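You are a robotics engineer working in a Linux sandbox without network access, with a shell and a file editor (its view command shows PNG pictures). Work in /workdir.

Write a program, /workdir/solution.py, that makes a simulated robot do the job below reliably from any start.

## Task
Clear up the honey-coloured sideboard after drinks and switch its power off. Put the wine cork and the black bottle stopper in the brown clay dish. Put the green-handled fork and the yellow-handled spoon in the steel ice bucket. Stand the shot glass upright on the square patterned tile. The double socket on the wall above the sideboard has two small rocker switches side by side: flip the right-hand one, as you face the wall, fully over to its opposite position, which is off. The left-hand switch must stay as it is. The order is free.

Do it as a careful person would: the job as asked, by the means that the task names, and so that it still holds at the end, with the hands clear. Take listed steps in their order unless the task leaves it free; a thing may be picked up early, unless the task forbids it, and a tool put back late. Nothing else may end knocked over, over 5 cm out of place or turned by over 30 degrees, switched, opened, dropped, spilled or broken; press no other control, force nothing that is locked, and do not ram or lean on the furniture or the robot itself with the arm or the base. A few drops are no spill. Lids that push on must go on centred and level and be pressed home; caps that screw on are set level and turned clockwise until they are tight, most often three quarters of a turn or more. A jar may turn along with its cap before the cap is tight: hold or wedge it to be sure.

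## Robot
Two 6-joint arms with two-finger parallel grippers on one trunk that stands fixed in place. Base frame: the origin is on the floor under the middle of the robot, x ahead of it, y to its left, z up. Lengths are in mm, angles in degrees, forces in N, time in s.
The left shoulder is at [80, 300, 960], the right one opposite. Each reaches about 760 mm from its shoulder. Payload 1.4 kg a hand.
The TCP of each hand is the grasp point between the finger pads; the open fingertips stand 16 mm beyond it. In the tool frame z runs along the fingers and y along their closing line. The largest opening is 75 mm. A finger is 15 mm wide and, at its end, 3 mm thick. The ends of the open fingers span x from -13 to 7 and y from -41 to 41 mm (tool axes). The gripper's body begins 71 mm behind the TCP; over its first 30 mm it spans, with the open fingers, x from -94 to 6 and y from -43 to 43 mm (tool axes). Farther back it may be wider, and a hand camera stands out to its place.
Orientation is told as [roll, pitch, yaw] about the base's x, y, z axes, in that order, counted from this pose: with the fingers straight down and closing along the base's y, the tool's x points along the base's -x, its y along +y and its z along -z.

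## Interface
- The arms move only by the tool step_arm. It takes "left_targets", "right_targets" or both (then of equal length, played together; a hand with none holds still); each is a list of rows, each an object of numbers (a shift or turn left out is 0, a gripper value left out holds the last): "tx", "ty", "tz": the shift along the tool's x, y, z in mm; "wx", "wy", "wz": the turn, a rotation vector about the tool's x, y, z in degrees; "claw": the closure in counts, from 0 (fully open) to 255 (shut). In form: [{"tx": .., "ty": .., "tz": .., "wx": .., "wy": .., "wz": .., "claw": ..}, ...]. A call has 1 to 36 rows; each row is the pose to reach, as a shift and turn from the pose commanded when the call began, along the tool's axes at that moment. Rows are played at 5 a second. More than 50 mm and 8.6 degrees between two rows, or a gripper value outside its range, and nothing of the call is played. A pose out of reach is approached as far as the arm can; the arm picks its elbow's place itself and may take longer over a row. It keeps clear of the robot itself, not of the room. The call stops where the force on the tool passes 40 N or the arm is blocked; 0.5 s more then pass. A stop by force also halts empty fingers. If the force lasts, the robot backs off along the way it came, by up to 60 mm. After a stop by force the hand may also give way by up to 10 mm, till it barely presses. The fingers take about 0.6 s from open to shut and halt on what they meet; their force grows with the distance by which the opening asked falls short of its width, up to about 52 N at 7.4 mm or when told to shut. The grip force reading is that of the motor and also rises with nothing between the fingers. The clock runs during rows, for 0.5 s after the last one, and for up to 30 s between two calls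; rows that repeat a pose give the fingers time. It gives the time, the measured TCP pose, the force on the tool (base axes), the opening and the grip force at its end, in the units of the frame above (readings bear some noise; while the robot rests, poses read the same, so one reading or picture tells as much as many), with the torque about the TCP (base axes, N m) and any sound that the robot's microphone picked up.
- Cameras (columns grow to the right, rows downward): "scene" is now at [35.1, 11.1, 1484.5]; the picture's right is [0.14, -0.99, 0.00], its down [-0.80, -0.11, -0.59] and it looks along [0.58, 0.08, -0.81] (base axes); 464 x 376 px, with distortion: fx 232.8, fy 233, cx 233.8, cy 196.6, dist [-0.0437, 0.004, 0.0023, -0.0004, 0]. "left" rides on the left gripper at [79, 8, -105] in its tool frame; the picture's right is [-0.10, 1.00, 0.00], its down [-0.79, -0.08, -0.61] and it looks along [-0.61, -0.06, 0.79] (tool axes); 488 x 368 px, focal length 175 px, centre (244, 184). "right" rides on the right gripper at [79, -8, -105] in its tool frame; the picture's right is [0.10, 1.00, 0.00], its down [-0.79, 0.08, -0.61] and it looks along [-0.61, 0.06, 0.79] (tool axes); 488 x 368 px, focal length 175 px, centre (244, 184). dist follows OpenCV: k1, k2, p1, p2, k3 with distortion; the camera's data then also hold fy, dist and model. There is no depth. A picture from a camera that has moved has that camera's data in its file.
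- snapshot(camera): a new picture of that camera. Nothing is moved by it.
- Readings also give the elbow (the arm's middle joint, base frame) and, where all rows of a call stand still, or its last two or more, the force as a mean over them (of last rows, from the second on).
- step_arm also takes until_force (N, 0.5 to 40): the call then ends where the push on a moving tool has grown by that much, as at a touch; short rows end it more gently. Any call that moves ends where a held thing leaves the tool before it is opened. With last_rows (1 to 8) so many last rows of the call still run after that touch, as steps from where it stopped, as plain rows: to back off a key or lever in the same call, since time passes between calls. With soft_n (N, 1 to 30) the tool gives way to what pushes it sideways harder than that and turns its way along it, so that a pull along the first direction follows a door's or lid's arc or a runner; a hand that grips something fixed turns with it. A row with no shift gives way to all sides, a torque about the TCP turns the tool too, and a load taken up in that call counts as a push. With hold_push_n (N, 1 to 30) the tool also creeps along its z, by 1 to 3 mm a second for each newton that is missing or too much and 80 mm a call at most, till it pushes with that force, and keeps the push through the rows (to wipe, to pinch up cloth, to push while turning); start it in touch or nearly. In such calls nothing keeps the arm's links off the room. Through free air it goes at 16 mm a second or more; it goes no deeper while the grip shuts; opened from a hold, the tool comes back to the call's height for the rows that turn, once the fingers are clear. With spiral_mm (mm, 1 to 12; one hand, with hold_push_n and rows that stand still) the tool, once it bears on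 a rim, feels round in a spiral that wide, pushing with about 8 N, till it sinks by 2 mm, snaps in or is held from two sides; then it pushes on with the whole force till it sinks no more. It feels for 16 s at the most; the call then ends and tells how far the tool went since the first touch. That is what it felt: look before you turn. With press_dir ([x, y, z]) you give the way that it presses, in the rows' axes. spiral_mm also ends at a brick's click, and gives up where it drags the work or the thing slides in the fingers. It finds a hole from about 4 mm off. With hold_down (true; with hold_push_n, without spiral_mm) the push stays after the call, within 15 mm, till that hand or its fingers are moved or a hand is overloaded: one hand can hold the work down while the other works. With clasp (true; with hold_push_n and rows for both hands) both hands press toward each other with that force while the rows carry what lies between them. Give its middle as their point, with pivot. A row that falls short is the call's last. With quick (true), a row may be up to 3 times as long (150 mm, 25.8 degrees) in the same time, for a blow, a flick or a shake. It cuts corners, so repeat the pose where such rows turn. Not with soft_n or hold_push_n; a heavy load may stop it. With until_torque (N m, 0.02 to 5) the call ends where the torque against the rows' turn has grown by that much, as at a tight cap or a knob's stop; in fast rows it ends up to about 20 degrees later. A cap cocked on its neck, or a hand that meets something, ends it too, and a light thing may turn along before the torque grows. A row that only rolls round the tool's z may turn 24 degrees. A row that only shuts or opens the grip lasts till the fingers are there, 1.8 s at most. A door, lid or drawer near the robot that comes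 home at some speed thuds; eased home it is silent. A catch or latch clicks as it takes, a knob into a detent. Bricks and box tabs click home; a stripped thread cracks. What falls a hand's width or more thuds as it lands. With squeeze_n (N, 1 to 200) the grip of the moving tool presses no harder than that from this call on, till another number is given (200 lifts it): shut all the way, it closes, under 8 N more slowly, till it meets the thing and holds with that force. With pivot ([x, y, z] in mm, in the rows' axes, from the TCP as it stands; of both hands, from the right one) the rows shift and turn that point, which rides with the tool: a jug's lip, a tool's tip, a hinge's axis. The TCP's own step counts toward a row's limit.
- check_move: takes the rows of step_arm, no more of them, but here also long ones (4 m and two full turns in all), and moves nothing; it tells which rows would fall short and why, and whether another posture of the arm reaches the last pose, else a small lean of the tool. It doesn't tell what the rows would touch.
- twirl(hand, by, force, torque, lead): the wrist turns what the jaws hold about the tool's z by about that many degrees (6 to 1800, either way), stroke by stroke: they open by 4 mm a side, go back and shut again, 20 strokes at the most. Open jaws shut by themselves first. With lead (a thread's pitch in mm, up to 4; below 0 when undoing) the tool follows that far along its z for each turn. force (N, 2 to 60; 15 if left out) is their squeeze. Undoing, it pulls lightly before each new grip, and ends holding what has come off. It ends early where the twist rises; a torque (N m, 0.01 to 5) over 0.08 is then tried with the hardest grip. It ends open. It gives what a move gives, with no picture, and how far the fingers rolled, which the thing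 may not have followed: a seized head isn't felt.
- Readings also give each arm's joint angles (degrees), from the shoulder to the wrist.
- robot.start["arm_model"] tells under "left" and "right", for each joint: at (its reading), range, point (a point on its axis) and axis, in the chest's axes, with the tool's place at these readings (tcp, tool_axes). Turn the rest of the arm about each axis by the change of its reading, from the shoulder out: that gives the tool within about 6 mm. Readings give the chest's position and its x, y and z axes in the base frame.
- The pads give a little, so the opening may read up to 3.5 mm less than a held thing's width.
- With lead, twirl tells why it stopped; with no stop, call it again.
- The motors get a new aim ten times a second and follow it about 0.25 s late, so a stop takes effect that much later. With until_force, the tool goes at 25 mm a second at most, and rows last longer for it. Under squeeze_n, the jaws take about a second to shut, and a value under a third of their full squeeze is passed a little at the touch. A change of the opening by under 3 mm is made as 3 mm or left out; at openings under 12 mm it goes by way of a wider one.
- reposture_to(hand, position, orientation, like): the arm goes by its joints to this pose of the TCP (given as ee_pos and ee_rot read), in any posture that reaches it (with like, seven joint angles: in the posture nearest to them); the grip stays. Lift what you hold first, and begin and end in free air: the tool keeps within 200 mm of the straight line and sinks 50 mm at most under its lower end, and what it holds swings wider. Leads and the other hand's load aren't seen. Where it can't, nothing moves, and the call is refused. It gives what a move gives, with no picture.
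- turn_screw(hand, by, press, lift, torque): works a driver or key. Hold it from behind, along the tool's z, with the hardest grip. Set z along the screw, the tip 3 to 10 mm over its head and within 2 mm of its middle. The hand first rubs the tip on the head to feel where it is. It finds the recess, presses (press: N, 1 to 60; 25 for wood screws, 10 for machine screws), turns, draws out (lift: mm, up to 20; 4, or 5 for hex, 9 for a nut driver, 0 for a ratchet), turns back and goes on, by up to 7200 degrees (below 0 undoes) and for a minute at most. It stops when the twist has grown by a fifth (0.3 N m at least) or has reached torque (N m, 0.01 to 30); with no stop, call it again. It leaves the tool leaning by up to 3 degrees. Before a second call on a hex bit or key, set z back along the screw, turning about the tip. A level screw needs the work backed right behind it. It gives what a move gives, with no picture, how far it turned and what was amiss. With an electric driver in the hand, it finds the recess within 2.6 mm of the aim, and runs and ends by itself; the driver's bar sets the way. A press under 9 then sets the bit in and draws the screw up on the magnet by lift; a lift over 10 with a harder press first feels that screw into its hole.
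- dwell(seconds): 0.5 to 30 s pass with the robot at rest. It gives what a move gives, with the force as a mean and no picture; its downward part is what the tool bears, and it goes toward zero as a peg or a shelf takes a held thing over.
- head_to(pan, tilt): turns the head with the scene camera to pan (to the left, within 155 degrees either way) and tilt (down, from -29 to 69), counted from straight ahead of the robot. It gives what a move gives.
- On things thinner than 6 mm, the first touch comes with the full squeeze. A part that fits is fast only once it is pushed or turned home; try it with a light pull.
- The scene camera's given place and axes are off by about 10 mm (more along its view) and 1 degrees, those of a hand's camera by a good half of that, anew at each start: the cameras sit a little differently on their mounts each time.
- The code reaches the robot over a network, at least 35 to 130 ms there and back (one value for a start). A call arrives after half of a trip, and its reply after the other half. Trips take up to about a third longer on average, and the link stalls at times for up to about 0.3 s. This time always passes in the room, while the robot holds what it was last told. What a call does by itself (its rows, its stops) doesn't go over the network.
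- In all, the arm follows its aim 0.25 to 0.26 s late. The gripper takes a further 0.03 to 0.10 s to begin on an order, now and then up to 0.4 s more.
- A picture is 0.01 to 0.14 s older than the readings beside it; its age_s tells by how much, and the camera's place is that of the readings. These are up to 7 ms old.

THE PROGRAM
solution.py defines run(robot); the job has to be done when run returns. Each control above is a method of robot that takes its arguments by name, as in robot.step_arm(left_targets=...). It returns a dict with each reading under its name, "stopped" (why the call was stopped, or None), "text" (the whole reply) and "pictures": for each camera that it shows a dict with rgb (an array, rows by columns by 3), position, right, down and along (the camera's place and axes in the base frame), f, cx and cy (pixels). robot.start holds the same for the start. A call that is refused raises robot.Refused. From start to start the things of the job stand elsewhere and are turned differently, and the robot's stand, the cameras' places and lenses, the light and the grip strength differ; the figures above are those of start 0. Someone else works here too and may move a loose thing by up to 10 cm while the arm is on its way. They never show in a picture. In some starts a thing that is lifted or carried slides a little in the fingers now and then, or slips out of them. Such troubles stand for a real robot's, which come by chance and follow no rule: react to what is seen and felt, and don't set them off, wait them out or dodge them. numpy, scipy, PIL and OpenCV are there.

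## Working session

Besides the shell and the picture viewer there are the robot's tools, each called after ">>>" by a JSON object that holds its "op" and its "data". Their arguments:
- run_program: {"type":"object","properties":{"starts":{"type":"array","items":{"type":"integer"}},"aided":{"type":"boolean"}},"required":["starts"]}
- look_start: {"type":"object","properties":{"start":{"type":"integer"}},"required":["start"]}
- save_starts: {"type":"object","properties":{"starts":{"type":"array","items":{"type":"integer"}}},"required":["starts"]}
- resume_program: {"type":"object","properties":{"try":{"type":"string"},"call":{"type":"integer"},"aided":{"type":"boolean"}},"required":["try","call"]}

Start 0 reads:
t: 0.0
left_ee_pos: [398.3, 300.3, 885.4]
left_ee_rot: [0.4, -0.3, -0.5]
left_force: [-0.7, -0.8, -0.8]
left_wrist_torque: [0.04, 0.0, -0.01]
left_opening: 75.1
left_finger_force: 0.1
left_joint angles: [0.2, 26.7, 0.0, 93.2, 59.8, 90.4, -0.3]
left_elbow: [199.0, 299.1, 1196.1]
right_ee_pos: [395.8, -302.8, 884.2]
right_ee_rot: [-0.4, 0.2, 0.0]
right_force: [0.7, 0.9, -0.6]
right_wrist_torque: [-0.05, -0.01, -0.02]
right_opening: 75.1
right_finger_force: 0.1
right_joint angles: [-0.3, 26.8, 0.0, 93.4, 60.0, 90.4, -0.3]
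right_elbow: [199.3, -300.7, 1196.0]
chest position: [0.1, -0.0, 960.1]
chest axes: [[1.0, 0.0, 0.0], [0.0, 1.0, 0.0], [0.0, 0.0, 1.0]]
head pan, tilt: [7.8, 54.1]
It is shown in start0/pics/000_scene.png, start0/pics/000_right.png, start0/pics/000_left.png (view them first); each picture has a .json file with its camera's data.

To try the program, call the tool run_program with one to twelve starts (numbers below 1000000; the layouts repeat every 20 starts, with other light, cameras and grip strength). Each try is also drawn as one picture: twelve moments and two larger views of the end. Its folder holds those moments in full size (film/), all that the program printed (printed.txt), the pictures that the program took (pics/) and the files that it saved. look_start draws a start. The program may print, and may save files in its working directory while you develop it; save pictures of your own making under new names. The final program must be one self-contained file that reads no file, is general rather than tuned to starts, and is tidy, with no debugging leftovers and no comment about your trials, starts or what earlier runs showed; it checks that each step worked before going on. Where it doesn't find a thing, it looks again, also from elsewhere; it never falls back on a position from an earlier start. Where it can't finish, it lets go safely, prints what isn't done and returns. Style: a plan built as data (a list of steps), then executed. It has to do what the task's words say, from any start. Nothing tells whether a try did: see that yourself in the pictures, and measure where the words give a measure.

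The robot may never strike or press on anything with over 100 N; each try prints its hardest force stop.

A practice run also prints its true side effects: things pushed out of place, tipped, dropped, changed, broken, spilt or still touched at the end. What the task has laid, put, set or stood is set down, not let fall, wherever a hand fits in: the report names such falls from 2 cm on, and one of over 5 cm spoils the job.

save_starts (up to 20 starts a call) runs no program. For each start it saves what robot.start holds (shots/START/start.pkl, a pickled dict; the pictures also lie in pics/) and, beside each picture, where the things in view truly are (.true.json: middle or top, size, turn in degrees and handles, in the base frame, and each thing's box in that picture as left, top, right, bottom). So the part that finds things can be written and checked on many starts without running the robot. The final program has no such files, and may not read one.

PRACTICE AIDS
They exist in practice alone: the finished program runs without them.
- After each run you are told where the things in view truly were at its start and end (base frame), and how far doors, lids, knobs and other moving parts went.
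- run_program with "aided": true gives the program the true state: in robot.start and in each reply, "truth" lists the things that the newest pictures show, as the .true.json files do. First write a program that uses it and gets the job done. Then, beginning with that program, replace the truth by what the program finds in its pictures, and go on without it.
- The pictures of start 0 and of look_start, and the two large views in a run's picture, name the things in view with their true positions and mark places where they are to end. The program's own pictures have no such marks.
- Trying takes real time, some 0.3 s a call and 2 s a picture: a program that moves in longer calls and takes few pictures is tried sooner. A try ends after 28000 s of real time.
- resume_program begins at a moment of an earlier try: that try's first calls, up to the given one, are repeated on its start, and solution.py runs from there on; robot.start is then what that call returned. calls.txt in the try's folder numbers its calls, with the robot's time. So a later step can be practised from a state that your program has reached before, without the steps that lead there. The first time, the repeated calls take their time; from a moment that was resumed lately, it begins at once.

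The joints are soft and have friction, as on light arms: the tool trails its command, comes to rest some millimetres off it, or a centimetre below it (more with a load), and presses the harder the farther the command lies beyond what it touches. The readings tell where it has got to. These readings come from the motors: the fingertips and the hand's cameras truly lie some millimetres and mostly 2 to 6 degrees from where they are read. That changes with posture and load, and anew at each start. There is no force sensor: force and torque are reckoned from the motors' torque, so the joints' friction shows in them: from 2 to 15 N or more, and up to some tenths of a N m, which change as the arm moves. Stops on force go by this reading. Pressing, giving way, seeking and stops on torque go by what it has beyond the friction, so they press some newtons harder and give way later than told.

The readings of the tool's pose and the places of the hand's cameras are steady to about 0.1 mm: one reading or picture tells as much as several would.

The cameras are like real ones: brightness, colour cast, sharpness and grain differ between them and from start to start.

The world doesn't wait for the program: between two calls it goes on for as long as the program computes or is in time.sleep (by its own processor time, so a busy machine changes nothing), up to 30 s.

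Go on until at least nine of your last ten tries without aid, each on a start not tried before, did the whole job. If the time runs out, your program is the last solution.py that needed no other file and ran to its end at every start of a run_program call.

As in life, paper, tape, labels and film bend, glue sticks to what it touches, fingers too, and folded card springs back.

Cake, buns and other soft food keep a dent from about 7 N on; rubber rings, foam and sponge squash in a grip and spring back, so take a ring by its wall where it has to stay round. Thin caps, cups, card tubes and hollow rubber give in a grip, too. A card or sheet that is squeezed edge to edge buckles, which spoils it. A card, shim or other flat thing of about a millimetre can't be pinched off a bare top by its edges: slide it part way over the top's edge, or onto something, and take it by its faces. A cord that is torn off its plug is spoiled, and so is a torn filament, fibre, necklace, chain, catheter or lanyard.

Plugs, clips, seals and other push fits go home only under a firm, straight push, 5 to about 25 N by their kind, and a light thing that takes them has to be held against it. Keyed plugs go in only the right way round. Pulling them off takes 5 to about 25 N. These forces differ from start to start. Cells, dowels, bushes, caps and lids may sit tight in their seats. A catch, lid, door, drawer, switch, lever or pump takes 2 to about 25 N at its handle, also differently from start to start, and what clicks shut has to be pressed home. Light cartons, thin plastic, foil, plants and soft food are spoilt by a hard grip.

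```bash
cd /workdir; ls -laR . | head -50; cat start0/pics/*.json; nproc; free -g; python3 -c "import sys, numpy, scipy, cv2, PIL; print(sys.version, numpy.__version__, scipy.__version__, cv2.__version__, PIL.__version__)"; pip list 2>/dev/null
```

```text
.:
total 16
drwxr-xr-x  4 agent agent 4096 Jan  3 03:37 .
drwxr-xr-x 22 root  root  4096 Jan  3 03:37 ..
drwxr-xr-x  2 agent agent 4096 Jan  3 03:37 pics
drwxr-xr-x  3 agent agent 4096 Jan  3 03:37 start0

./pics:
total 8
drwxr-xr-x 2 agent agent 4096 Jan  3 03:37 .
drwxr-xr-x 4 agent agent 4096 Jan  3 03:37 ..

./start0:
total 12
drwxr-xr-x 3 agent agent 4096 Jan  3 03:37 .
drwxr-xr-x 4 agent agent 4096 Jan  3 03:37 ..
drwxr-xr-x 2 agent agent 4096 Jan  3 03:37 pics

./start0/pics:
total 852
drwxr-xr-x 2 agent agent   4096 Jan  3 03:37 .
drwxr-xr-x 3 agent agent   4096 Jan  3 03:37 ..
-rw-r--r-- 1 agent agent    195 Jan  1  1970 000_left.json
-rw-r--r-- 1 agent agent 254072 Jan  1  1970 000_left.png
-rw-r--r-- 1 agent agent    196 Jan  1  1970 000_right.json
-rw-r--r-- 1 agent agent 288836 Jan  1  1970 000_right.png
-rw-r--r-- 1 agent agent    272 Jan  1  1970 000_scene.json
-rw-r--r-- 1 agent agent 301356 Jan  1  1970 000_scene.png
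{"position": [317.5, 309.1, 989.8], "right": [0.1047, 0.9944, 0.0092], "down": [0.7826, -0.088, 0.6163], "along": [0.6136, -0.0573, -0.7875], "f": 174.7, "cx": 244.0, "cy": 184.0, "age_s": 0.095}{"position": [317.1, -311.1, 989.2], "right": [-0.0987, 0.9951, -0.0063], "down": [0.789, 0.0821, 0.6089], "along": [0.6065, 0.0552, -0.7932], "f": 174.7, "cx": 244.0, "cy": 184.0, "age_s": 0.105}{"position": [35.1, 11.1, 1484.5], "right": [0.1361, -0.9907, 0.0], "down": [-0.8029, -0.1103, -0.5859], "along": [0.5804, 0.0797, -0.8104], "f": 232.8, "cx": 233.8, "cy": 196.6, "fy": 233.0, "dist": [-0.0437, 0.004, 0.0023, -0.0004, 0], "model": "radial", "age_s": 0.111}2
               total        used        free      shared  buff/cache   available
Mem:               3           0           3           0           0           3
Swap:              0           0           0
3.13.15 (main, Aug  5 2026, 12:25:43) [GCC 15.3.0] 2.3.5 1.16.1 4.12.0 12.3.0
```

View /workdir/start0/pics/000_scene.png

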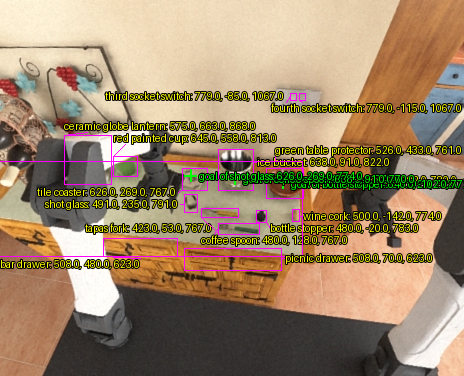

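View /workdir/start0/pics/000_right.png

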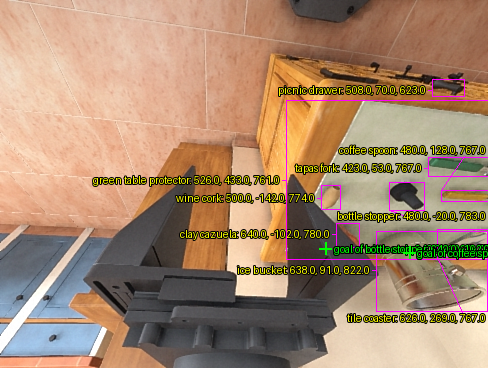

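View /workdir/start0/pics/000_left.png

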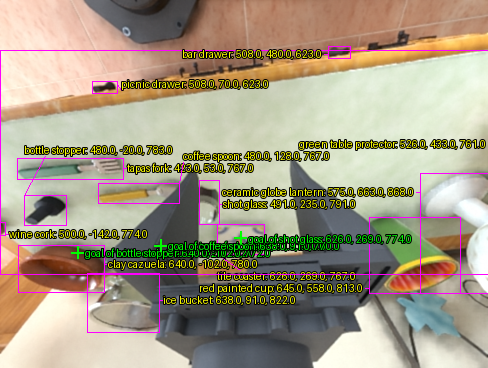

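>>> {"op": "save_starts", "data": {"starts": [0,1,2,3,4,5,6,7,8,9,10,11,12,13,14,15,16,17,18,19]}}

```text
shots/0: start.pkl, pics/000_scene.true.json, pics/000_right.true.json, pics/000_left.true.json
shots/1: start.pkl, pics/000_scene.true.json, pics/000_right.true.json, pics/000_left.true.json
shots/2: start.pkl, pics/000_scene.true.json, pics/000_right.true.json, pics/000_left.true.json
shots/3: start.pkl, pics/000_scene.true.json, pics/000_right.true.json, pics/000_left.true.json
shots/4: start.pkl, pics/000_scene.true.json, pics/000_right.true.json, pics/000_left.true.json
shots/5: start.pkl, pics/000_scene.true.json, pics/000_right.true.json, pics/000_left.true.json
shots/6: start.pkl, pics/000_scene.true.json, pics/000_right.true.json, pics/000_left.true.json
shots/7: start.pkl, pics/000_scene.true.json, pics/000_right.true.json, pics/000_left.true.json
shots/8: start.pkl, pics/000_scene.true.json, pics/000_right.true.json, pics/000_left.true.json
shots/9: start.pkl, pics/000_scene.true.json, pics/000_right.true.json, pics/000_left.true.json
shots/10: start.pkl, pics/000_scene.true.json, pics/000_right.true.json, pics/000_left.true.json
shots/11: start.pkl, pics/000_scene.true.json, pics/000_right.true.json, pics/000_left.true.json
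shots/12: start.pkl, pics/000_scene.true.json, pics/000_right.true.json, pics/000_left.true.json
shots/13: start.pkl, pics/000_scene.true.json, pics/000_right.true.json, pics/000_left.true.json
shots/14: start.pkl, pics/000_scene.true.json, pics/000_right.true.json, pics/000_left.true.json
shots/15: start.pkl, pics/000_scene.true.json, pics/000_right.true.json, pics/000_left.true.json
shots/16: start.pkl, pics/000_scene.true.json, pics/000_right.true.json, pics/000_left.true.json
shots/17: start.pkl, pics/000_scene.true.json, pics/000_right.true.json, pics/000_left.true.json
shots/18: start.pkl, pics/000_scene.true.json, pics/000_right.true.json, pics/000_left.true.json
shots/19: start.pkl, pics/000_scene.true.json, pics/000_right.true.json, pics/000_left.true.json
```

```bash
cd /workdir; ls -la shots/0 shots/0/pics; cat shots/0/pics/000_scene.true.json; echo; python3 -c "
import pickle
d=pickle.load(open('shots/0/start.pkl','rb'))
for k,v in d.items():
    if k=='pictures':
        for c,p in v.items():
            print(c,{a:(b if a!='rgb' else b.shape) for a,b in p.items()})
    else: print(k,repr(v))
"
```

```text
shots/0:
total 1584
drwxr-xr-x  3 agent agent    4096 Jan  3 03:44 .
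drwxr-xr-x 22 agent agent    4096 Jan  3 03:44 ..
drwxr-xr-x  2 agent agent    4096 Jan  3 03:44 pics
-rw-r--r--  1 agent agent 1605663 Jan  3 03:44 start.pkl

shots/0/pics:
total 832
drwxr-xr-x 2 agent agent   4096 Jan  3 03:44 .
drwxr-xr-x 3 agent agent   4096 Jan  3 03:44 ..
-rw-r--r-- 1 agent agent    195 Jan  1  1970 000_left.json
-rw-r--r-- 1 agent agent 234831 Jan  1  1970 000_left.png
-rw-r--r-- 1 agent agent   2758 Jan  1  1970 000_left.true.json
-rw-r--r-- 1 agent agent    196 Jan  1  1970 000_right.json
-rw-r--r-- 1 agent agent 285729 Jan  1  1970 000_right.png
-rw-r--r-- 1 agent agent   2658 Jan  1  1970 000_right.true.json
-rw-r--r-- 1 agent agent    272 Jan  1  1970 000_scene.json
-rw-r--r-- 1 agent agent 292720 Jan  1  1970 000_scene.png
-rw-r--r-- 1 agent agent   2831 Jan  1  1970 000_scene.true.json
{"time_s": 0.0, "things": [{"name": "wine cork", "centre": [500.0, -142.0, 774.0], "size": [44.0, 21.0, 23.0], "yaw": 0.0, "tilt": 0, "foot_top_z": [763.0, 786.0], "box": [292, 209, 299, 221]}, {"name": "clay cazuela", "centre": [640.0, -102.0, 780.0], "size": [140.0, 140.0, 33.0], "yaw": 0.0, "tilt": 0, "foot_top_z": [763.0, 796.0], "box": [266, 168, 303, 198]}, {"name": "bottle stopper", "centre": [480.0, -20.0, 783.0], "size": [34.0, 34.0, 40.0], "yaw": 131.0, "tilt": 0, "foot_top_z": [763.0, 803.0], "box": [256, 210, 266, 222]}, {"name": "tapas fork", "centre": [423.0, 53.0, 767.0], "size": [140.0, 22.0, 9.0], "yaw": 88.0, "tilt": 0, "foot_top_z": [763.0, 772.0], "box": [218, 223, 259, 234]}, {"name": "ice bucket", "centre": [638.0, 91.0, 822.0], "size": [152.0, 114.0, 118.0], "yaw": 9.0, "tilt": 0, "foot_top_z": [763.0, 881.0], "box": [218, 149, 253, 190]}, {"name": "coffee spoon", "centre": [480.0, 128.0, 767.0], "size": [130.0, 28.0, 9.0], "yaw": 90.0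, "tilt": 0, "foot_top_z": [763.0, 772.0], "box": [201, 208, 238, 217]}, {"name": "shot glass", "centre": [491.0, 235.0, 791.0], "size": [44.0, 44.0, 55.0], "yaw": -105.0, "tilt": 0, "foot_top_z": [763.0, 818.0], "box": [184, 194, 197, 212]}, {"name": "tile coaster", "centre": [626.0, 269.0, 767.0], "size": [90.0, 90.0, 8.0], "yaw": -10.0, "tilt": 0, "foot_top_z": [763.0, 771.0], "box": [182, 168, 207, 190]}, {"name": "fourth socket switch", "centre": [779.0, -115.0, 1067.0], "handles": [[778.0, -115.0, 1059.0]], "moves": "turns", "axis": [0.0, -1.0, 0.0], "pivot": [780.0, -115.0, 1067.0], "now": 7.0, "shut_open": [-7.0, 7.0], "box": [299, 93, 305, 100]}, {"name": "third socket switch", "centre": [779.0, -85.0, 1067.0], "handles": [[776.0, -85.0, 1060.0]], "moves": "turns", "axis": [0.0, -1.0, 0.0], "pivot": [780.0, -85.0, 1067.0], "now": -7.0, "shut_open": [-7.0, 7.0], "box": [290, 93, 296, 100]}, {"name": "green table protector", "centre": [526.0, 433.0, 761.0], "size": [348.0, 1190.0, 3.0], "yaw": 0.0, "tilt": 0, "foot_top_z": [760.0, 763.0], "box": [-13, 161, 302, 256]}, {"name": "bar drawer", "centre": [508.0, 480.0, 623.0], "handles": [[338.0, 480.0, 624.0]], "moves": "slides", "axis": [-1.0, 0.0, 0.0], "now": 0.0, "shut_open": [0.0, 291.0], "box": [103, 238, 177, 256]}, {"name": "red painted cup", "centre": [645.0, 558.0, 813.0], "size": [104.0, 99.0, 101.0], "yaw": 0.0, "tilt": 0, "foot_top_z": [763.0, 864.0], "box": [113, 156, 137, 176]}, {"name": "picnic drawer", "centre": [508.0, 70.0, 623.0], "handles": [[338.0, 70.0, 624.0]], "moves": "slides", "axis": [-1.0, 0.0, 0.0], "now": 0.0, "shut_open": [0.0, 291.0], "box": [184, 248, 281, 270]}, {"name": "ceramic globe lantern", "centre": [575.0, 663.0, 868.0], "size": [149.0, 149.0, 209.0], "yaw": 0.0, "tilt": 0, "foot_top_z":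 [763.0, 972.0], "box": [64, 135, 111, 184]}]}
stopped None
text 't: 0.0\nleft_ee_pos: [398.3, 300.3, 885.4]\nleft_ee_rot: [0.4, -0.3, -0.5]\nleft_force: [-0.7, -0.8, -0.8]\nleft_wrist_torque: [0.04, 0.0, -0.01]\nleft_opening: 75.1\nleft_finger_force: 0.1\nleft_joint angles: [0.2, 26.7, 0.0, 93.2, 59.8, 90.4, -0.3]\nleft_elbow: [199.0, 299.1, 1196.1]\nright_ee_pos: [395.8, -302.8, 884.2]\nright_ee_rot: [-0.4, 0.2, 0.0]\nright_force: [0.7, 0.9, -0.6]\nright_wrist_torque: [-0.05, -0.01, -0.02]\nright_opening: 75.1\nright_finger_force: 0.1\nright_joint angles: [-0.3, 26.8, 0.0, 93.4, 60.0, 90.4, -0.3]\nright_elbow: [199.3, -300.7, 1196.0]\nchest position: [0.1, -0.0, 960.1]\nchest axes: [[1.0, 0.0, 0.0], [0.0, 1.0, 0.0], [0.0, 0.0, 1.0]]\nhead pan, tilt: [7.8, 54.1]'
t 0.0
left_ee_pos [398.3, 300.3, 885.4]
left_ee_rot [0.4, -0.3, -0.5]
left_force [-0.7, -0.8, -0.8]
left_wrist_torque [0.04, 0.0, -0.01]
left_opening 75.1
left_finger_force 0.1
left_joint angles [0.2, 26.7, 0.0, 93.2, 59.8, 90.4, -0.3]
left_elbow [199.0, 299.1, 1196.1]
right_ee_pos [395.8, -302.8, 884.2]
right_ee_rot [-0.4, 0.2, 0.0]
right_force [0.7, 0.9, -0.6]
right_wrist_torque [-0.05, -0.01, -0.02]
right_opening 75.1
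right_finger_force 0.1
right_joint angles [-0.3, 26.8, 0.0, 93.4, 60.0, 90.4, -0.3]
right_elbow [199.3, -300.7, 1196.0]
chest position [0.1, -0.0, 960.1]
chest axes [[1.0, 0.0, 0.0], [0.0, 1.0, 0.0], [0.0, 0.0, 1.0]]
head pan, tilt [7.8, 54.1]
scene {'position': array([  35.1,   11.1, 1484.5]), 'right': array([ 0.1361, -0.9907,  0.    ]), 'down': array([-0.8029, -0.1103, -0.5859]), 'along': array([ 0.5804,  0.0797, -0.8104]), 'f': 232.8, 'cx': 233.8, 'cy': 196.6, 'fy': 233.0, 'dist': array([-0.0437,  0.004 ,  0.0023, -0.0004,  0.    ]), 'model': 'radial', 'age_s': 0.111, 'rgb': (376, 464, 3)}
right {'position': array([ 317.1, -311.1,  989.2]), 'right': array([-0.0987,  0.9951, -0.0063]), 'down': array([0.789 , 0.0821, 0.6089]), 'along': array([ 0.6065,  0.0552, -0.7932]), 'f': 174.7, 'cx': 244.0, 'cy': 184.0, 'age_s': 0.105, 'rgb': (368, 488, 3)}
left {'position': array([317.5, 309.1, 989.8]), 'right': array([0.1047, 0.9944, 0.0092]), 'down': array([ 0.7826, -0.088 ,  0.6163]), 'along': array([ 0.6136, -0.0573, -0.7875]), 'f': 174.7, 'cx': 244.0, 'cy': 184.0, 'age_s': 0.095, 'rgb': (368, 488, 3)}
arm_model {'left': {'at': [0.23, 26.68, 0.0, 93.17, 59.83, 90.45, -0.26], 'range': [[-148.0, 173.0], [-88.0, 118.0], [0.0, 0.0], [2.0, 175.0], [-88.0, 88.0], [2.0, 178.0], [-118.0, 118.0]], 'point': [[60.0, 300.0, -40.9], [80.0, 299.9, 0.0], [80.0, 299.9, 0.0], [198.6, 299.4, 235.9], [440.9, 298.4, 166.0], [480.8, 298.3, 92.2], [441.5, 298.7, 56.7]], 'axis': [[0.0, 0.0, -1.0], [0.004, 1.0, 0.0], [0.0, 0.0, 0.0], [0.004, 1.0, 0.0], [0.004, 1.0, 0.0], [1.0, -0.004, 0.0056], [-0.0057, -0.0078, 1.0]], 'slides': [False, False, False, False, False, False, False], 'tcp': [398.3, 300.1, -74.6], 'tool_axes': [[-0.9999, 0.0086, -0.0056], [0.0086, 0.9999, 0.0078], [0.0057, 0.0078, -1.0]]},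 'right': {'at': [-0.27, 26.77, 0.0, 93.43, 60.02, 90.42, -0.27], 'range': [[-148.0, 173.0], [-88.0, 118.0], [0.0, 0.0], [2.0, 175.0], [-88.0, 88.0], [2.0, 178.0], [-118.0, 118.0]], 'point': [[60.0, -300.0, -40.9], [80.0, -300.1, 0.0], [80.0, -300.1, 0.0], [198.9, -300.6, 235.7], [440.8, -301.7, 164.3], [480.0, -301.9, 90.2], [440.4, -302.0, 55.0]], 'axis': [[0.0, 0.0, 1.0], [0.0046, 1.0, 0.0], [0.0, 0.0, 0.0], [0.0046, 1.0, 0.0], [0.0046, 1.0, 0.0], [-1.0, 0.0046, 0.0039], [-0.0039, -0.0074, -1.0]], 'slides': [False, False, False, False, False, False, False], 'tcp': [395.9, -303.0, -75.8], 'tool_axes': [[-1.0, -0.0001, 0.0039], [-0.0001, 1.0, -0.0074], [-0.0039, -0.0074, -1.0]]}}
```

```bash
cd /workdir; mkdir -p dev view; cat > dev/summ.py <<'E'
import json,pickle
for s in range(20):
    d=pickle.load(open(f'shots/{s}/start.pkl','rb'))
    th={}
    for c in ('scene','left','right'):
        for t in json.load(open(f'shots/{s}/pics/000_{c}.true.json'))['things']:
            th[t['name']]=t
    print('---',s,d['head pan, tilt'],d['left_ee_pos'],d['right_ee_pos'],d['chest position'],d['pictures']['scene']['rgb'].shape,d['pictures']['scene']['f'],d['pictures']['left']['f'])
    for n,t in sorted(th.items()):
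        if 'drawer' in n: continue
        print('  ',n,t['centre'],t.get('size'),t.get('yaw'),t.get('tilt'),t.get('now',''),t.get('axis',''),t.get('handles',''))
E
python3 dev/summ.py
```

```text
--- 0 [7.8, 54.1] [398.3, 300.3, 885.4] [395.8, -302.8, 884.2] [0.1, -0.0, 960.1] (376, 464, 3) 232.8 174.7
   bottle stopper [480.0, -20.0, 783.0] [34.0, 34.0, 40.0] 131.0 0   
   ceramic globe lantern [575.0, 663.0, 868.0] [149.0, 149.0, 209.0] 0.0 0   
   clay cazuela [640.0, -102.0, 780.0] [140.0, 140.0, 33.0] 0.0 0   
   coffee spoon [480.0, 128.0, 767.0] [130.0, 28.0, 9.0] 90.0 0   
   fourth socket switch [779.0, -115.0, 1067.0] None None None 7.0 [0.0, -1.0, 0.0] [[778.0, -115.0, 1059.0]]
   green table protector [526.0, 433.0, 761.0] [348.0, 1190.0, 3.0] 0.0 0   
   ice bucket [638.0, 91.0, 822.0] [152.0, 114.0, 118.0] 9.0 0   
   red painted cup [645.0, 558.0, 813.0] [104.0, 99.0, 101.0] 0.0 0   
   shot glass [491.0, 235.0, 791.0] [44.0, 44.0, 55.0] -105.0 0   
   tapas fork [423.0, 53.0, 767.0] [140.0, 22.0, 9.0] 88.0 0   
   third socket switch [779.0, -85.0, 1067.0] None None None -7.0 [0.0, -1.0, 0.0] [[776.0, -85.0, 1060.0]]
   tile coaster [626.0, 269.0, 767.0] [90.0, 90.0, 8.0] -10.0 0   
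   wine cork [500.0, -142.0, 774.0] [44.0, 21.0, 23.0] 0.0 0   
--- 1 [-3.7, 43.0] [397.0, 298.9, 884.9] [396.5, -302.9, 884.0] [-0.0, 0.0, 960.1] (376, 464, 3) 245.5 174.7
   bottle stopper [500.0, -30.0, 783.0] [34.0, 34.0, 40.0] 0.0 0   
   ceramic globe lantern [575.0, 685.0, 868.0] [149.0, 149.0, 209.0] 0.0 0   
   clay cazuela [640.0, -80.0, 780.0] [140.0, 140.0, 33.0] 0.0 0   
   coffee spoon [480.0, 150.0, 767.0] [130.0, 28.0, 9.0] 90.0 0   
   fourth socket switch [779.0, -215.0, 1067.0] None None None 7.0 [0.0, -1.0, 0.0] [[778.0, -215.0, 1059.0]]
   green table protector [526.0, 455.0, 761.0] [348.0, 1190.0, 3.0] 0.0 0   
   ice bucket [620.0, 120.0, 822.0] [152.0, 114.0, 118.0] 0.0 0   
   red painted cup [645.0, 580.0, 813.0] [104.0, 99.0, 101.0] 0.0 0   
   shot glass [480.0, 240.0, 791.0] [44.0, 44.0, 55.0] 0.0 0   
   tapas fork [460.0, 60.0, 767.0] [140.0, 22.0, 9.0] 90.0 0   
   third socket switch [779.0, -185.0, 1067.0] None None None -7.0 [0.0, -1.0, 0.0] [[776.0, -185.0, 1060.0]]
   tile coaster [600.0, 290.0, 767.0] [90.0, 90.0, 8.0] 0.0 0   
   wine cork [500.0, -120.0, 774.0] [44.0, 21.0, 23.0] 0.0 0   
--- 2 [-1.3, 46.4] [399.4, 302.6, 884.9] [272.3, -581.0, 887.2] [0.1, 0.1, 960.0] (376, 464, 3) 214.8 174.7
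   bottle stopper [526.0, -215.0, 783.0] [34.0, 34.0, 40.0] -168.0 0   
   ceramic globe lantern [575.0, 491.0, 868.0] [149.0, 149.0, 209.0] 0.0 0   
   citronella candle [428.0, 531.0, 816.0] [114.0, 111.0, 106.0] 0.0 0   
   clay cazuela [640.0, -274.0, 780.0] [140.0, 140.0, 33.0] 0.0 0   
   coffee spoon [462.0, -2.0, 767.0] [130.0, 28.0, 9.0] -9.0 0   
   copper wine rack [555.0, 678.0, 945.0] [171.0, 143.0, 365.0] 18.0 0   
   crianza wine bottle [532.0, 671.0, 948.0] [74.0, 74.0, 300.0] 23.0 90   
   garnacha wine bottle [532.0, 671.0, 858.0] [74.0, 74.0, 300.0] 24.0 90   
   green table protector [526.0, 261.0, 761.0] [348.0, 1190.0, 3.0] 0.0 0   
   ice bucket [627.0, -58.0, 822.0] [152.0, 114.0, 118.0] -71.0 0   
   red painted cup [645.0, 386.0, 813.0] [104.0, 99.0, 101.0] 0.0 0   
   shot glass [476.0, 67.0, 791.0] [44.0, 44.0, 55.0] -177.0 0   
   tapas fork [431.0, -112.0, 767.0] [140.0, 22.0, 9.0] -82.0 0   
   tile coaster [532.0, 203.0, 767.0] [90.0, 90.0, 8.0] 92.0 0   
   wine cork [500.0, -314.0, 774.0] [44.0, 21.0, 23.0] 0.0 0   
--- 3 [-10.8, 43.3] [397.2, 299.0, 885.3] [398.3, -302.9, 884.3] [0.1, 0.0, 960.2] (376, 464, 3) 220.4 174.7
   bottle stopper [423.0, -158.0, 783.0] [34.0, 34.0, 40.0] 20.0 0   
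   ceramic globe lantern [575.0, 647.0, 868.0] [149.0, 149.0, 209.0] 0.0 0   
   citronella candle [428.0, 687.0, 816.0] [114.0, 111.0, 106.0] 0.0 0   
   clay cazuela [627.0, -109.0, 780.0] [140.0, 140.0, 33.0] 87.0 0   
   coffee spoon [454.0, 97.0, 767.0] [130.0, 28.0, 9.0] -130.0 0   
   green table protector [526.0, 417.0, 761.0] [348.0, 1190.0, 3.0] 0.0 0   
   ice bucket [638.0, 66.0, 822.0] [152.0, 114.0, 118.0] 84.0 0   
   red painted cup [645.0, 542.0, 813.0] [104.0, 99.0, 101.0] 0.0 0   
   shot glass [501.0, 223.0, 791.0] [44.0, 44.0, 55.0] -48.0 0   
   tapas fork [446.0, -15.0, 767.0] [140.0, 22.0, 9.0] 5.0 0   
   tile coaster [616.0, 237.0, 767.0] [90.0, 90.0, 8.0] 94.0 0   
   wine cork [506.0, -89.0, 774.0] [44.0, 21.0, 23.0] -22.0 0   
--- 4 [0.1, 50.8] [397.3, 299.7, 884.7] [397.1, -301.3, 884.3] [-0.1, -0.0, 960.0] (376, 464, 3) 248.4 174.7
   bottle stopper [374.0, -136.0, 783.0] [34.0, 34.0, 40.0] 158.0 0   
   ceramic globe lantern [525.0, 593.0, 868.0] [149.0, 149.0, 209.0] 0.0 0   
   clay cazuela [579.0, -117.0, 780.0] [140.0, 140.0, 33.0] -92.0 0   
   coffee spoon [421.0, 119.0, 767.0] [130.0, 28.0, 9.0] 74.0 0   
   fourth socket switch [729.0, -265.0, 1067.0] None None None 7.0 [0.0, -1.0, 0.0] [[728.0, -265.0, 1059.0]]
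   green table protector [476.0, 363.0, 761.0] [348.0, 1190.0, 3.0] 0.0 0   
   ice bucket [570.0, 28.0, 822.0] [152.0, 114.0, 118.0] 0.0 0   
   red painted cup [595.0, 488.0, 813.0] [104.0, 99.0, 101.0] 0.0 0   
   shot glass [391.0, 229.0, 791.0] [44.0, 44.0, 55.0] -131.0 0   
   tapas fork [365.0, -41.0, 767.0] [140.0, 22.0, 9.0] -176.0 0   
   third socket switch [729.0, -235.0, 1067.0] None None None -7.0 [0.0, -1.0, 0.0] [[726.0, -235.0, 1060.0]]
   tile coaster [581.0, 163.0, 767.0] [90.0, 90.0, 8.0] -116.0 0   
   wine cork [435.0, -136.0, 774.0] [44.0, 21.0, 23.0] -38.0 0   
--- 5 [-6.2, 52.0] [396.1, 297.8, 884.8] [396.8, -301.0, 884.0] [-0.0, -0.0, 960.1] (376, 464, 3) 237.3 174.7
   bottle stopper [523.0, -62.0, 783.0] [34.0, 34.0, 40.0] 54.0 0   
   ceramic globe lantern [575.0, 635.0, 868.0] [149.0, 149.0, 209.0] 0.0 0   
   clay cazuela [640.0, -130.0, 780.0] [140.0, 140.0, 33.0] 0.0 0   
   coffee spoon [480.0, 100.0, 767.0] [130.0, 28.0, 9.0] 90.0 0   
   fourth socket switch [829.0, -265.0, 1067.0] None None None 7.0 [0.0, -1.0, 0.0] [[828.0, -265.0, 1059.0]]
   green table protector [526.0, 405.0, 761.0] [348.0, 1190.0, 3.0] 0.0 0   
   ice bucket [583.0, 89.0, 822.0] [152.0, 114.0, 118.0] -88.0 0   
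   red painted cup [645.0, 530.0, 813.0] [104.0, 99.0, 101.0] 0.0 0   
   shot glass [494.0, 289.0, 791.0] [44.0, 44.0, 55.0] 118.0 0   
   tapas fork [460.0, 10.0, 767.0] [140.0, 22.0, 9.0] 90.0 0   
   third socket switch [829.0, -235.0, 1067.0] None None None -7.0 [0.0, -1.0, 0.0] [[826.0, -235.0, 1060.0]]
   tile coaster [632.0, 271.0, 767.0] [90.0, 90.0, 8.0] -68.0 0   
   wine cork [517.0, -139.0, 774.0] [44.0, 21.0, 23.0] 122.0 0   
--- 6 [-17.2, 47.3] [396.3, 300.9, 887.2] [397.4, -303.6, 884.6] [-0.1, 0.1, 959.9] (376, 464, 3) 226.0 174.7
   bottle stopper [481.0, -277.0, 783.0] [34.0, 34.0, 40.0] -29.0 0   
   ceramic globe lantern [575.0, 449.0, 868.0] [149.0, 149.0, 209.0] 0.0 0   
   citronella candle [428.0, 489.0, 816.0] [114.0, 111.0, 106.0] 0.0 0   
   clay cazuela [631.0, -273.0, 780.0] [140.0, 140.0, 33.0] 168.0 0   
   coffee spoon [463.0, -56.0, 767.0] [130.0, 28.0, 9.0] -170.0 0   
   copper wine rack [555.0, 636.0, 945.0] [171.0, 143.0, 365.0] 18.0 0   
   garnacha wine bottle [532.0, 629.0, 858.0] [74.0, 74.0, 300.0] 24.0 90   
   green table protector [526.0, 219.0, 761.0] [348.0, 1190.0, 3.0] 0.0 0   
   ice bucket [637.0, -62.0, 822.0] [152.0, 114.0, 118.0] 164.0 0   
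   red painted cup [645.0, 344.0, 813.0] [104.0, 99.0, 101.0] 0.0 0   
   shot glass [493.0, 102.0, 791.0] [44.0, 44.0, 55.0] -8.0 0   
   tapas fork [463.0, -143.0, 767.0] [140.0, 22.0, 9.0] 34.0 0   
   tile coaster [612.0, 95.0, 767.0] [90.0, 90.0, 8.0] 158.0 0   
   wine cork [411.0, -260.0, 774.0] [44.0, 21.0, 23.0] 155.0 0   
--- 7 [24.4, 55.2] [396.7, 297.4, 886.7] [394.3, -297.6, 884.7] [0.0, -0.1, 960.0] (376, 464, 3) 204.8 174.7
   bottle stopper [419.0, 208.0, 783.0] [34.0, 34.0, 40.0] -168.0 0   
   clay cazuela [574.0, 274.0, 780.0] [140.0, 140.0, 33.0] -98.0 0   
   coffee spoon [430.0, 462.0, 767.0] [130.0, 28.0, 9.0] 90.0 0   
   fourth socket switch [729.0, 35.0, 1067.0] None None None 7.0 [0.0, -1.0, 0.0] [[728.0, 35.0, 1059.0]]
   ice bucket [570.0, 432.0, 822.0] [152.0, 114.0, 118.0] 0.0 0   
   shot glass [359.0, 512.0, 791.0] [44.0, 44.0, 55.0] -36.0 0   
   tapas fork [365.0, 342.0, 767.0] [140.0, 22.0, 9.0] -111.0 0   
   third socket switch [729.0, 65.0, 1067.0] None None None -7.0 [0.0, -1.0, 0.0] [[726.0, 65.0, 1060.0]]
   tile coaster [545.0, 566.0, 767.0] [90.0, 90.0, 8.0] -64.0 0   
   wine cork [361.0, 229.0, 774.0] [44.0, 21.0, 23.0] 170.0 0   
--- 8 [0.8, 37.9] [395.2, 300.0, 888.2] [397.8, -299.9, 885.3] [0.2, 0.0, 960.0] (376, 464, 3) 226.1 174.7
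   bottle stopper [550.0, 20.0, 783.0] [34.0, 34.0, 40.0] 0.0 0   
   clay cazuela [690.0, -30.0, 780.0] [140.0, 140.0, 33.0] 0.0 0   
   coffee spoon [530.0, 200.0, 767.0] [130.0, 28.0, 9.0] 90.0 0   
   green table protector [576.0, 505.0, 761.0] [348.0, 1190.0, 3.0] 0.0 0   
   ice bucket [670.0, 170.0, 822.0] [152.0, 114.0, 118.0] 0.0 0   
   shot glass [530.0, 290.0, 791.0] [44.0, 44.0, 55.0] 0.0 0   
   tapas fork [510.0, 110.0, 767.0] [140.0, 22.0, 9.0] 90.0 0   
   tile coaster [650.0, 340.0, 767.0] [90.0, 90.0, 8.0] 0.0 0   
   wine cork [550.0, -70.0, 774.0] [44.0, 21.0, 23.0] 0.0 0   
--- 9 [-17.1, 47.4] [396.4, 300.7, 884.0] [397.1, -301.5, 882.8] [-0.1, -0.0, 960.2] (376, 464, 3) 206.8 174.7
   bottle stopper [500.0, -130.0, 783.0] [34.0, 34.0, 40.0] 0.0 0   
   ceramic globe lantern [575.0, 585.0, 868.0] [149.0, 149.0, 209.0] 0.0 0   
   citronella candle [428.0, 625.0, 816.0] [114.0, 111.0, 106.0] 0.0 0   
   clay cazuela [640.0, -180.0, 780.0] [140.0, 140.0, 33.0] 0.0 0   
   coffee spoon [480.0, 50.0, 767.0] [130.0, 28.0, 9.0] 90.0 0   
   green table protector [526.0, 355.0, 761.0] [348.0, 1190.0, 3.0] 0.0 0   
   ice bucket [620.0, 20.0, 822.0] [152.0, 114.0, 118.0] 0.0 0   
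   red painted cup [645.0, 480.0, 813.0] [104.0, 99.0, 101.0] 0.0 0   
   shot glass [480.0, 140.0, 791.0] [44.0, 44.0, 55.0] 0.0 0   
   tapas fork [460.0, -40.0, 767.0] [140.0, 22.0, 9.0] 90.0 0   
   tile coaster [600.0, 190.0, 767.0] [90.0, 90.0, 8.0] 0.0 0   
   wine cork [500.0, -220.0, 774.0] [44.0, 21.0, 23.0] 0.0 0   
--- 10 [2.4, 41.9] [398.2, 302.0, 884.5] [396.9, -303.4, 883.3] [0.1, -0.1, 960.0] (376, 464, 3) 238.5 174.7
   bottle stopper [579.0, 7.0, 783.0] [34.0, 34.0, 40.0] 109.0 0   
   clay cazuela [690.0, -50.0, 780.0] [140.0, 140.0, 33.0] 0.0 0   
   coffee spoon [530.0, 180.0, 767.0] [130.0, 28.0, 9.0] 90.0 0   
   green table protector [576.0, 485.0, 761.0] [348.0, 1190.0, 3.0] 0.0 0   
   ice bucket [677.0, 137.0, 822.0] [152.0, 114.0, 118.0] 53.0 0   
   red painted cup [695.0, 610.0, 813.0] [104.0, 99.0, 101.0] 0.0 0   
   shot glass [530.0, 270.0, 791.0] [44.0, 44.0, 55.0] 0.0 0   
   tapas fork [510.0, 90.0, 767.0] [140.0, 22.0, 9.0] 90.0 0   
   third socket switch [829.0, -285.0, 1067.0] None None None -7.0 [0.0, -1.0, 0.0] [[826.0, -285.0, 1060.0]]
   tile coaster [650.0, 320.0, 767.0] [90.0, 90.0, 8.0] 0.0 0   
   wine cork [474.0, -6.0, 774.0] [44.0, 21.0, 23.0] 93.0 0   
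--- 11 [10.9, 48.7] [399.0, 299.7, 885.1] [398.1, -299.0, 884.5] [0.1, -0.1, 960.1] (376, 464, 3) 240.9 174.7
   bottle stopper [461.0, -142.0, 783.0] [34.0, 34.0, 40.0] -126.0 0   
   ceramic globe lantern [575.0, 584.0, 868.0] [149.0, 149.0, 209.0] 0.0 0   
   citronella candle [428.0, 624.0, 816.0] [114.0, 111.0, 106.0] 0.0 0   
   clay cazuela [622.0, -167.0, 780.0] [140.0, 140.0, 33.0] -92.0 0   
   coffee spoon [480.0, 49.0, 767.0] [130.0, 28.0, 9.0] 90.0 0   
   fourth socket switch [779.0, -215.0, 1067.0] None None None 7.0 [0.0, -1.0, 0.0] [[778.0, -215.0, 1059.0]]
   green table protector [526.0, 354.0, 761.0] [348.0, 1190.0, 3.0] 0.0 0   
   ice bucket [631.0, 62.0, 822.0] [152.0, 114.0, 118.0] -174.0 0   
   red painted cup [645.0, 479.0, 813.0] [104.0, 99.0, 101.0] 0.0 0   
   shot glass [421.0, 257.0, 791.0] [44.0, 44.0, 55.0] 70.0 0   
   tapas fork [409.0, -36.0, 767.0] [140.0, 22.0, 9.0] 67.0 0   
   third socket switch [779.0, -185.0, 1067.0] None None None -7.0 [0.0, -1.0, 0.0] [[776.0, -185.0, 1060.0]]
   tile coaster [534.0, 261.0, 767.0] [90.0, 90.0, 8.0] 26.0 0   
   wine cork [518.0, -170.0, 774.0] [44.0, 21.0, 23.0] -57.0 0   
--- 12 [5.4, 58.5] [395.8, 299.8, 894.1] [398.0, -297.7, 884.5] [-0.0, -0.1, 959.8] (376, 464, 3) 255.3 174.7
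   bottle stopper [365.0, -213.0, 783.0] [34.0, 34.0, 40.0] -23.0 0   
   ceramic globe lantern [525.0, 585.0, 868.0] [149.0, 149.0, 209.0] 0.0 0   
   citronella candle [378.0, 625.0, 816.0] [114.0, 111.0, 106.0] 0.0 0   
   clay cazuela [590.0, -180.0, 780.0] [140.0, 140.0, 33.0] 0.0 0   
   coffee spoon [447.0, 10.0, 767.0] [130.0, 28.0, 9.0] 93.0 0   
   fourth socket switch [729.0, -265.0, 1067.0] None None None 7.0 [0.0, -1.0, 0.0] [[728.0, -265.0, 1059.0]]
   green table protector [476.0, 355.0, 761.0] [348.0, 1190.0, 3.0] 0.0 0   
   ice bucket [570.0, 1.0, 822.0] [152.0, 114.0, 118.0] -111.0 0   
   red painted cup [595.0, 480.0, 813.0] [104.0, 99.0, 101.0] 0.0 0   
   shot glass [564.0, 165.0, 791.0] [44.0, 44.0, 55.0] -59.0 0   
   tapas fork [373.0, -82.0, 767.0] [140.0, 22.0, 9.0] -77.0 0   
   third socket switch [729.0, -235.0, 1067.0] None None None -7.0 [0.0, -1.0, 0.0] [[726.0, -235.0, 1060.0]]
   tile coaster [454.0, 243.0, 767.0] [90.0, 90.0, 8.0] 168.0 0   
   wine cork [431.0, -185.0, 774.0] [44.0, 21.0, 23.0] -17.0 0   
--- 13 [14.1, 47.5] [398.6, 301.1, 887.5] [399.3, -299.9, 885.8] [0.1, 0.2, 960.1] (376, 464, 3) 220.8 174.7
   bottle stopper [475.0, -56.0, 783.0] [34.0, 34.0, 40.0] -36.0 0   
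   ceramic globe lantern [525.0, 637.0, 868.0] [149.0, 149.0, 209.0] 0.0 0   
   clay cazuela [587.0, -125.0, 780.0] [140.0, 140.0, 33.0] -3.0 0   
   coffee spoon [430.0, 102.0, 767.0] [130.0, 28.0, 9.0] 90.0 0   
   fourth socket switch [729.0, -165.0, 1067.0] None None None 7.0 [0.0, -1.0, 0.0] [[728.0, -165.0, 1059.0]]
   green table protector [476.0, 407.0, 761.0] [348.0, 1190.0, 3.0] 0.0 0   
   ice bucket [552.0, 87.0, 822.0] [152.0, 114.0, 118.0] 9.0 0   
   red painted cup [595.0, 532.0, 813.0] [104.0, 99.0, 101.0] 0.0 0   
   shot glass [408.0, 226.0, 791.0] [44.0, 44.0, 55.0] -29.0 0   
   tapas fork [365.0, -52.0, 767.0] [140.0, 22.0, 9.0] -108.0 0   
   third socket switch [729.0, -135.0, 1067.0] None None None -7.0 [0.0, -1.0, 0.0] [[726.0, -135.0, 1060.0]]
   tile coaster [571.0, 249.0, 767.0] [90.0, 90.0, 8.0] -140.0 0   
   wine cork [450.0, -168.0, 774.0] [44.0, 21.0, 23.0] 0.0 0   
--- 14 [-14.9, 51.4] [399.5, 300.8, 885.2] [396.7, -300.4, 884.3] [0.3, 0.0, 960.0] (376, 464, 3) 225.8 174.7
   bottle stopper [500.0, -130.0, 783.0] [34.0, 34.0, 40.0] 0.0 0   
   ceramic globe lantern [575.0, 585.0, 868.0] [149.0, 149.0, 209.0] 0.0 0   
   citronella candle [428.0, 625.0, 816.0] [114.0, 111.0, 106.0] 0.0 0   
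   clay cazuela [640.0, -180.0, 780.0] [140.0, 140.0, 33.0] 0.0 0   
   coffee spoon [480.0, 50.0, 767.0] [130.0, 28.0, 9.0] 90.0 0   
   green table protector [526.0, 355.0, 761.0] [348.0, 1190.0, 3.0] 0.0 0   
   ice bucket [620.0, 20.0, 822.0] [152.0, 114.0, 118.0] 0.0 0   
   red painted cup [645.0, 480.0, 813.0] [104.0, 99.0, 101.0] 0.0 0   
   shot glass [480.0, 140.0, 791.0] [44.0, 44.0, 55.0] 0.0 0   
   tapas fork [460.0, -40.0, 767.0] [140.0, 22.0, 9.0] 90.0 0   
   tile coaster [600.0, 190.0, 767.0] [90.0, 90.0, 8.0] 0.0 0   
   wine cork [500.0, -220.0, 774.0] [44.0, 21.0, 23.0] 0.0 0   
--- 15 [-12.1, 48.9] [396.6, 301.5, 884.8] [396.9, -297.6, 884.0] [-0.0, 0.0, 960.0] (376, 464, 3) 206.9 174.7
   bottle stopper [463.0, -202.0, 783.0] [34.0, 34.0, 40.0] 45.0 0   
   ceramic globe lantern [525.0, 481.0, 868.0] [149.0, 149.0, 209.0] 0.0 0   
   citronella candle [378.0, 521.0, 816.0] [114.0, 111.0, 106.0] 0.0 0   
   clay cazuela [590.0, -284.0, 780.0] [140.0, 140.0, 33.0] 0.0 0   
   coffee spoon [370.0, -143.0, 767.0] [130.0, 28.0, 9.0] 88.0 0   
   copper wine rack [505.0, 668.0, 945.0] [171.0, 143.0, 365.0] 18.0 0   
   crianza wine bottle [482.0, 661.0, 948.0] [74.0, 74.0, 300.0] 23.0 90   
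   green table protector [476.0, 251.0, 761.0] [348.0, 1190.0, 3.0] 0.0 0   
   ice bucket [553.0, -98.0, 822.0] [152.0, 114.0, 118.0] 4.0 0   
   red painted cup [595.0, 376.0, 813.0] [104.0, 99.0, 101.0] 0.0 0   
   shot glass [499.0, 17.0, 791.0] [44.0, 44.0, 55.0] 14.0 0   
   tapas fork [422.0, -77.0, 767.0] [140.0, 22.0, 9.0] -80.0 0   
   tile coaster [465.0, 134.0, 767.0] [90.0, 90.0, 8.0] -15.0 0   
   wine cork [450.0, -324.0, 774.0] [44.0, 21.0, 23.0] 0.0 0   
--- 16 [2.5, 48.0] [396.9, 299.7, 885.6] [397.2, -300.5, 884.6] [0.2, 0.0, 959.8] (376, 464, 3) 231.0 174.7
   bottle stopper [424.0, -250.0, 783.0] [34.0, 34.0, 40.0] -64.0 0   
   ceramic globe lantern [575.0, 529.0, 868.0] [149.0, 149.0, 209.0] 0.0 0   
   citronella candle [428.0, 569.0, 816.0] [114.0, 111.0, 106.0] 0.0 0   
   clay cazuela [640.0, -236.0, 780.0] [140.0, 140.0, 33.0] 0.0 0   
   coffee spoon [480.0, -6.0, 767.0] [130.0, 28.0, 9.0] 90.0 0   
   fourth socket switch [779.0, -315.0, 1067.0] None None None 7.0 [0.0, -1.0, 0.0] [[778.0, -315.0, 1059.0]]
   green table protector [526.0, 299.0, 761.0] [348.0, 1190.0, 3.0] 0.0 0   
   ice bucket [605.0, -45.0, 822.0] [152.0, 114.0, 118.0] -118.0 0   
   red painted cup [645.0, 424.0, 813.0] [104.0, 99.0, 101.0] 0.0 0   
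   shot glass [470.0, 110.0, 791.0] [44.0, 44.0, 55.0] 74.0 0   
   tapas fork [460.0, -96.0, 767.0] [140.0, 22.0, 9.0] 90.0 0   
   third socket switch [779.0, -285.0, 1067.0] None None None -7.0 [0.0, -1.0, 0.0] [[776.0, -285.0, 1060.0]]
   tile coaster [512.0, 207.0, 767.0] [90.0, 90.0, 8.0] 102.0 0   
   wine cork [513.0, -175.0, 774.0] [44.0, 21.0, 23.0] 123.0 0   
--- 17 [-2.1, 53.7] [399.8, 299.9, 887.0] [397.9, -299.8, 885.4] [-0.0, 0.2, 960.1] (376, 464, 3) 231.0 174.7
   bottle stopper [384.0, -112.0, 783.0] [34.0, 34.0, 40.0] 141.0 0   
   ceramic globe lantern [525.0, 690.0, 868.0] [149.0, 149.0, 209.0] 0.0 0   
   clay cazuela [590.0, -75.0, 780.0] [140.0, 140.0, 33.0] 0.0 0   
   coffee spoon [463.0, 120.0, 767.0] [130.0, 28.0, 9.0] -86.0 0   
   fourth socket switch [729.0, -365.0, 1067.0] None None None 7.0 [0.0, -1.0, 0.0] [[728.0, -365.0, 1059.0]]
   green table protector [476.0, 460.0, 761.0] [348.0, 1190.0, 3.0] 0.0 0   
   ice bucket [567.0, 92.0, 822.0] [152.0, 114.0, 118.0] -95.0 0   
   red painted cup [595.0, 585.0, 813.0] [104.0, 99.0, 101.0] 0.0 0   
   shot glass [430.0, 245.0, 791.0] [44.0, 44.0, 55.0] 0.0 0   
   tapas fork [396.0, 111.0, 767.0] [140.0, 22.0, 9.0] -111.0 0   
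   third socket switch [729.0, -335.0, 1067.0] None None None -7.0 [0.0, -1.0, 0.0] [[726.0, -335.0, 1060.0]]
   tile coaster [550.0, 295.0, 767.0] [90.0, 90.0, 8.0] 0.0 0   
   wine cork [482.0, -54.0, 774.0] [44.0, 21.0, 23.0] -127.0 0   
--- 18 [6.9, 52.1] [393.0, 300.1, 888.4] [396.6, -298.2, 884.2] [-0.0, -0.0, 959.9] (376, 464, 3) 231.9 174.7
   bottle stopper [462.0, -55.0, 783.0] [34.0, 34.0, 40.0] -7.0 0   
   ceramic globe lantern [525.0, 602.0, 868.0] [149.0, 149.0, 209.0] 0.0 0   
   clay cazuela [590.0, -163.0, 780.0] [140.0, 140.0, 33.0] 0.0 0   
   coffee spoon [465.0, 53.0, 767.0] [130.0, 28.0, 9.0] 68.0 0   
   fourth socket switch [729.0, -115.0, 1067.0] None None None 7.0 [0.0, -1.0, 0.0] [[728.0, -115.0, 1059.0]]
   green table protector [476.0, 372.0, 761.0] [348.0, 1190.0, 3.0] 0.0 0   
   ice bucket [585.0, 0.0, 822.0] [152.0, 114.0, 118.0] 90.0 0   
   red painted cup [595.0, 497.0, 813.0] [104.0, 99.0, 101.0] 0.0 0   
   shot glass [406.0, 305.0, 791.0] [44.0, 44.0, 55.0] 14.0 0   
   tapas fork [358.0, -17.0, 767.0] [140.0, 22.0, 9.0] -100.0 0   
   third socket switch [729.0, -85.0, 1067.0] None None None -7.0 [0.0, -1.0, 0.0] [[726.0, -85.0, 1060.0]]
   tile coaster [513.0, 233.0, 767.0] [90.0, 90.0, 8.0] 123.0 0   
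   wine cork [450.0, -203.0, 774.0] [44.0, 21.0, 23.0] 0.0 0   
--- 19 [-12.2, 38.9] [396.7, 300.4, 884.7] [397.7, -297.3, 884.0] [0.1, -0.0, 960.1] (376, 464, 3) 200.1 174.7
   bottle stopper [514.0, 2.0, 783.0] [34.0, 34.0, 40.0] -2.0 0   
   ceramic globe lantern [590.0, 635.0, 868.0] [149.0, 149.0, 209.0] 0.0 0   
   citronella candle [443.0, 675.0, 816.0] [114.0, 111.0, 106.0] 0.0 0   
   clay cazuela [655.0, -130.0, 780.0] [140.0, 140.0, 33.0] 0.0 0   
   coffee spoon [495.0, 100.0, 767.0] [130.0, 28.0, 9.0] 90.0 0   
   green table protector [541.0, 405.0, 761.0] [348.0, 1190.0, 3.0] 0.0 0   
   ice bucket [642.0, 56.0, 822.0] [152.0, 114.0, 118.0] 64.0 0   
   red painted cup [660.0, 530.0, 813.0] [104.0, 99.0, 101.0] 0.0 0   
   shot glass [502.0, 250.0, 791.0] [44.0, 44.0, 55.0] 172.0 0   
   tapas fork [464.0, -75.0, 767.0] [140.0, 22.0, 9.0] 83.0 0   
   tile coaster [598.0, 228.0, 767.0] [90.0, 90.0, 8.0] -107.0 0   
   wine cork [524.0, -160.0, 774.0] [44.0, 21.0, 23.0] -151.0 0   
```

```bash
cd /workdir; python3 -c "
import cv2,numpy as np
for k in range(0,20,4):
    ims=[cv2.resize(cv2.imread(f'shots/{s}/pics/000_scene.png'),(928,752),interpolation=cv2.INTER_CUBIC) for s in range(k,k+4)]
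    cv2.imwrite(f'view/sc{k}.png',np.vstack([np.hstack(ims[:2]),np.hstack(ims[2:])]))
"
```

```text
(no output)
```

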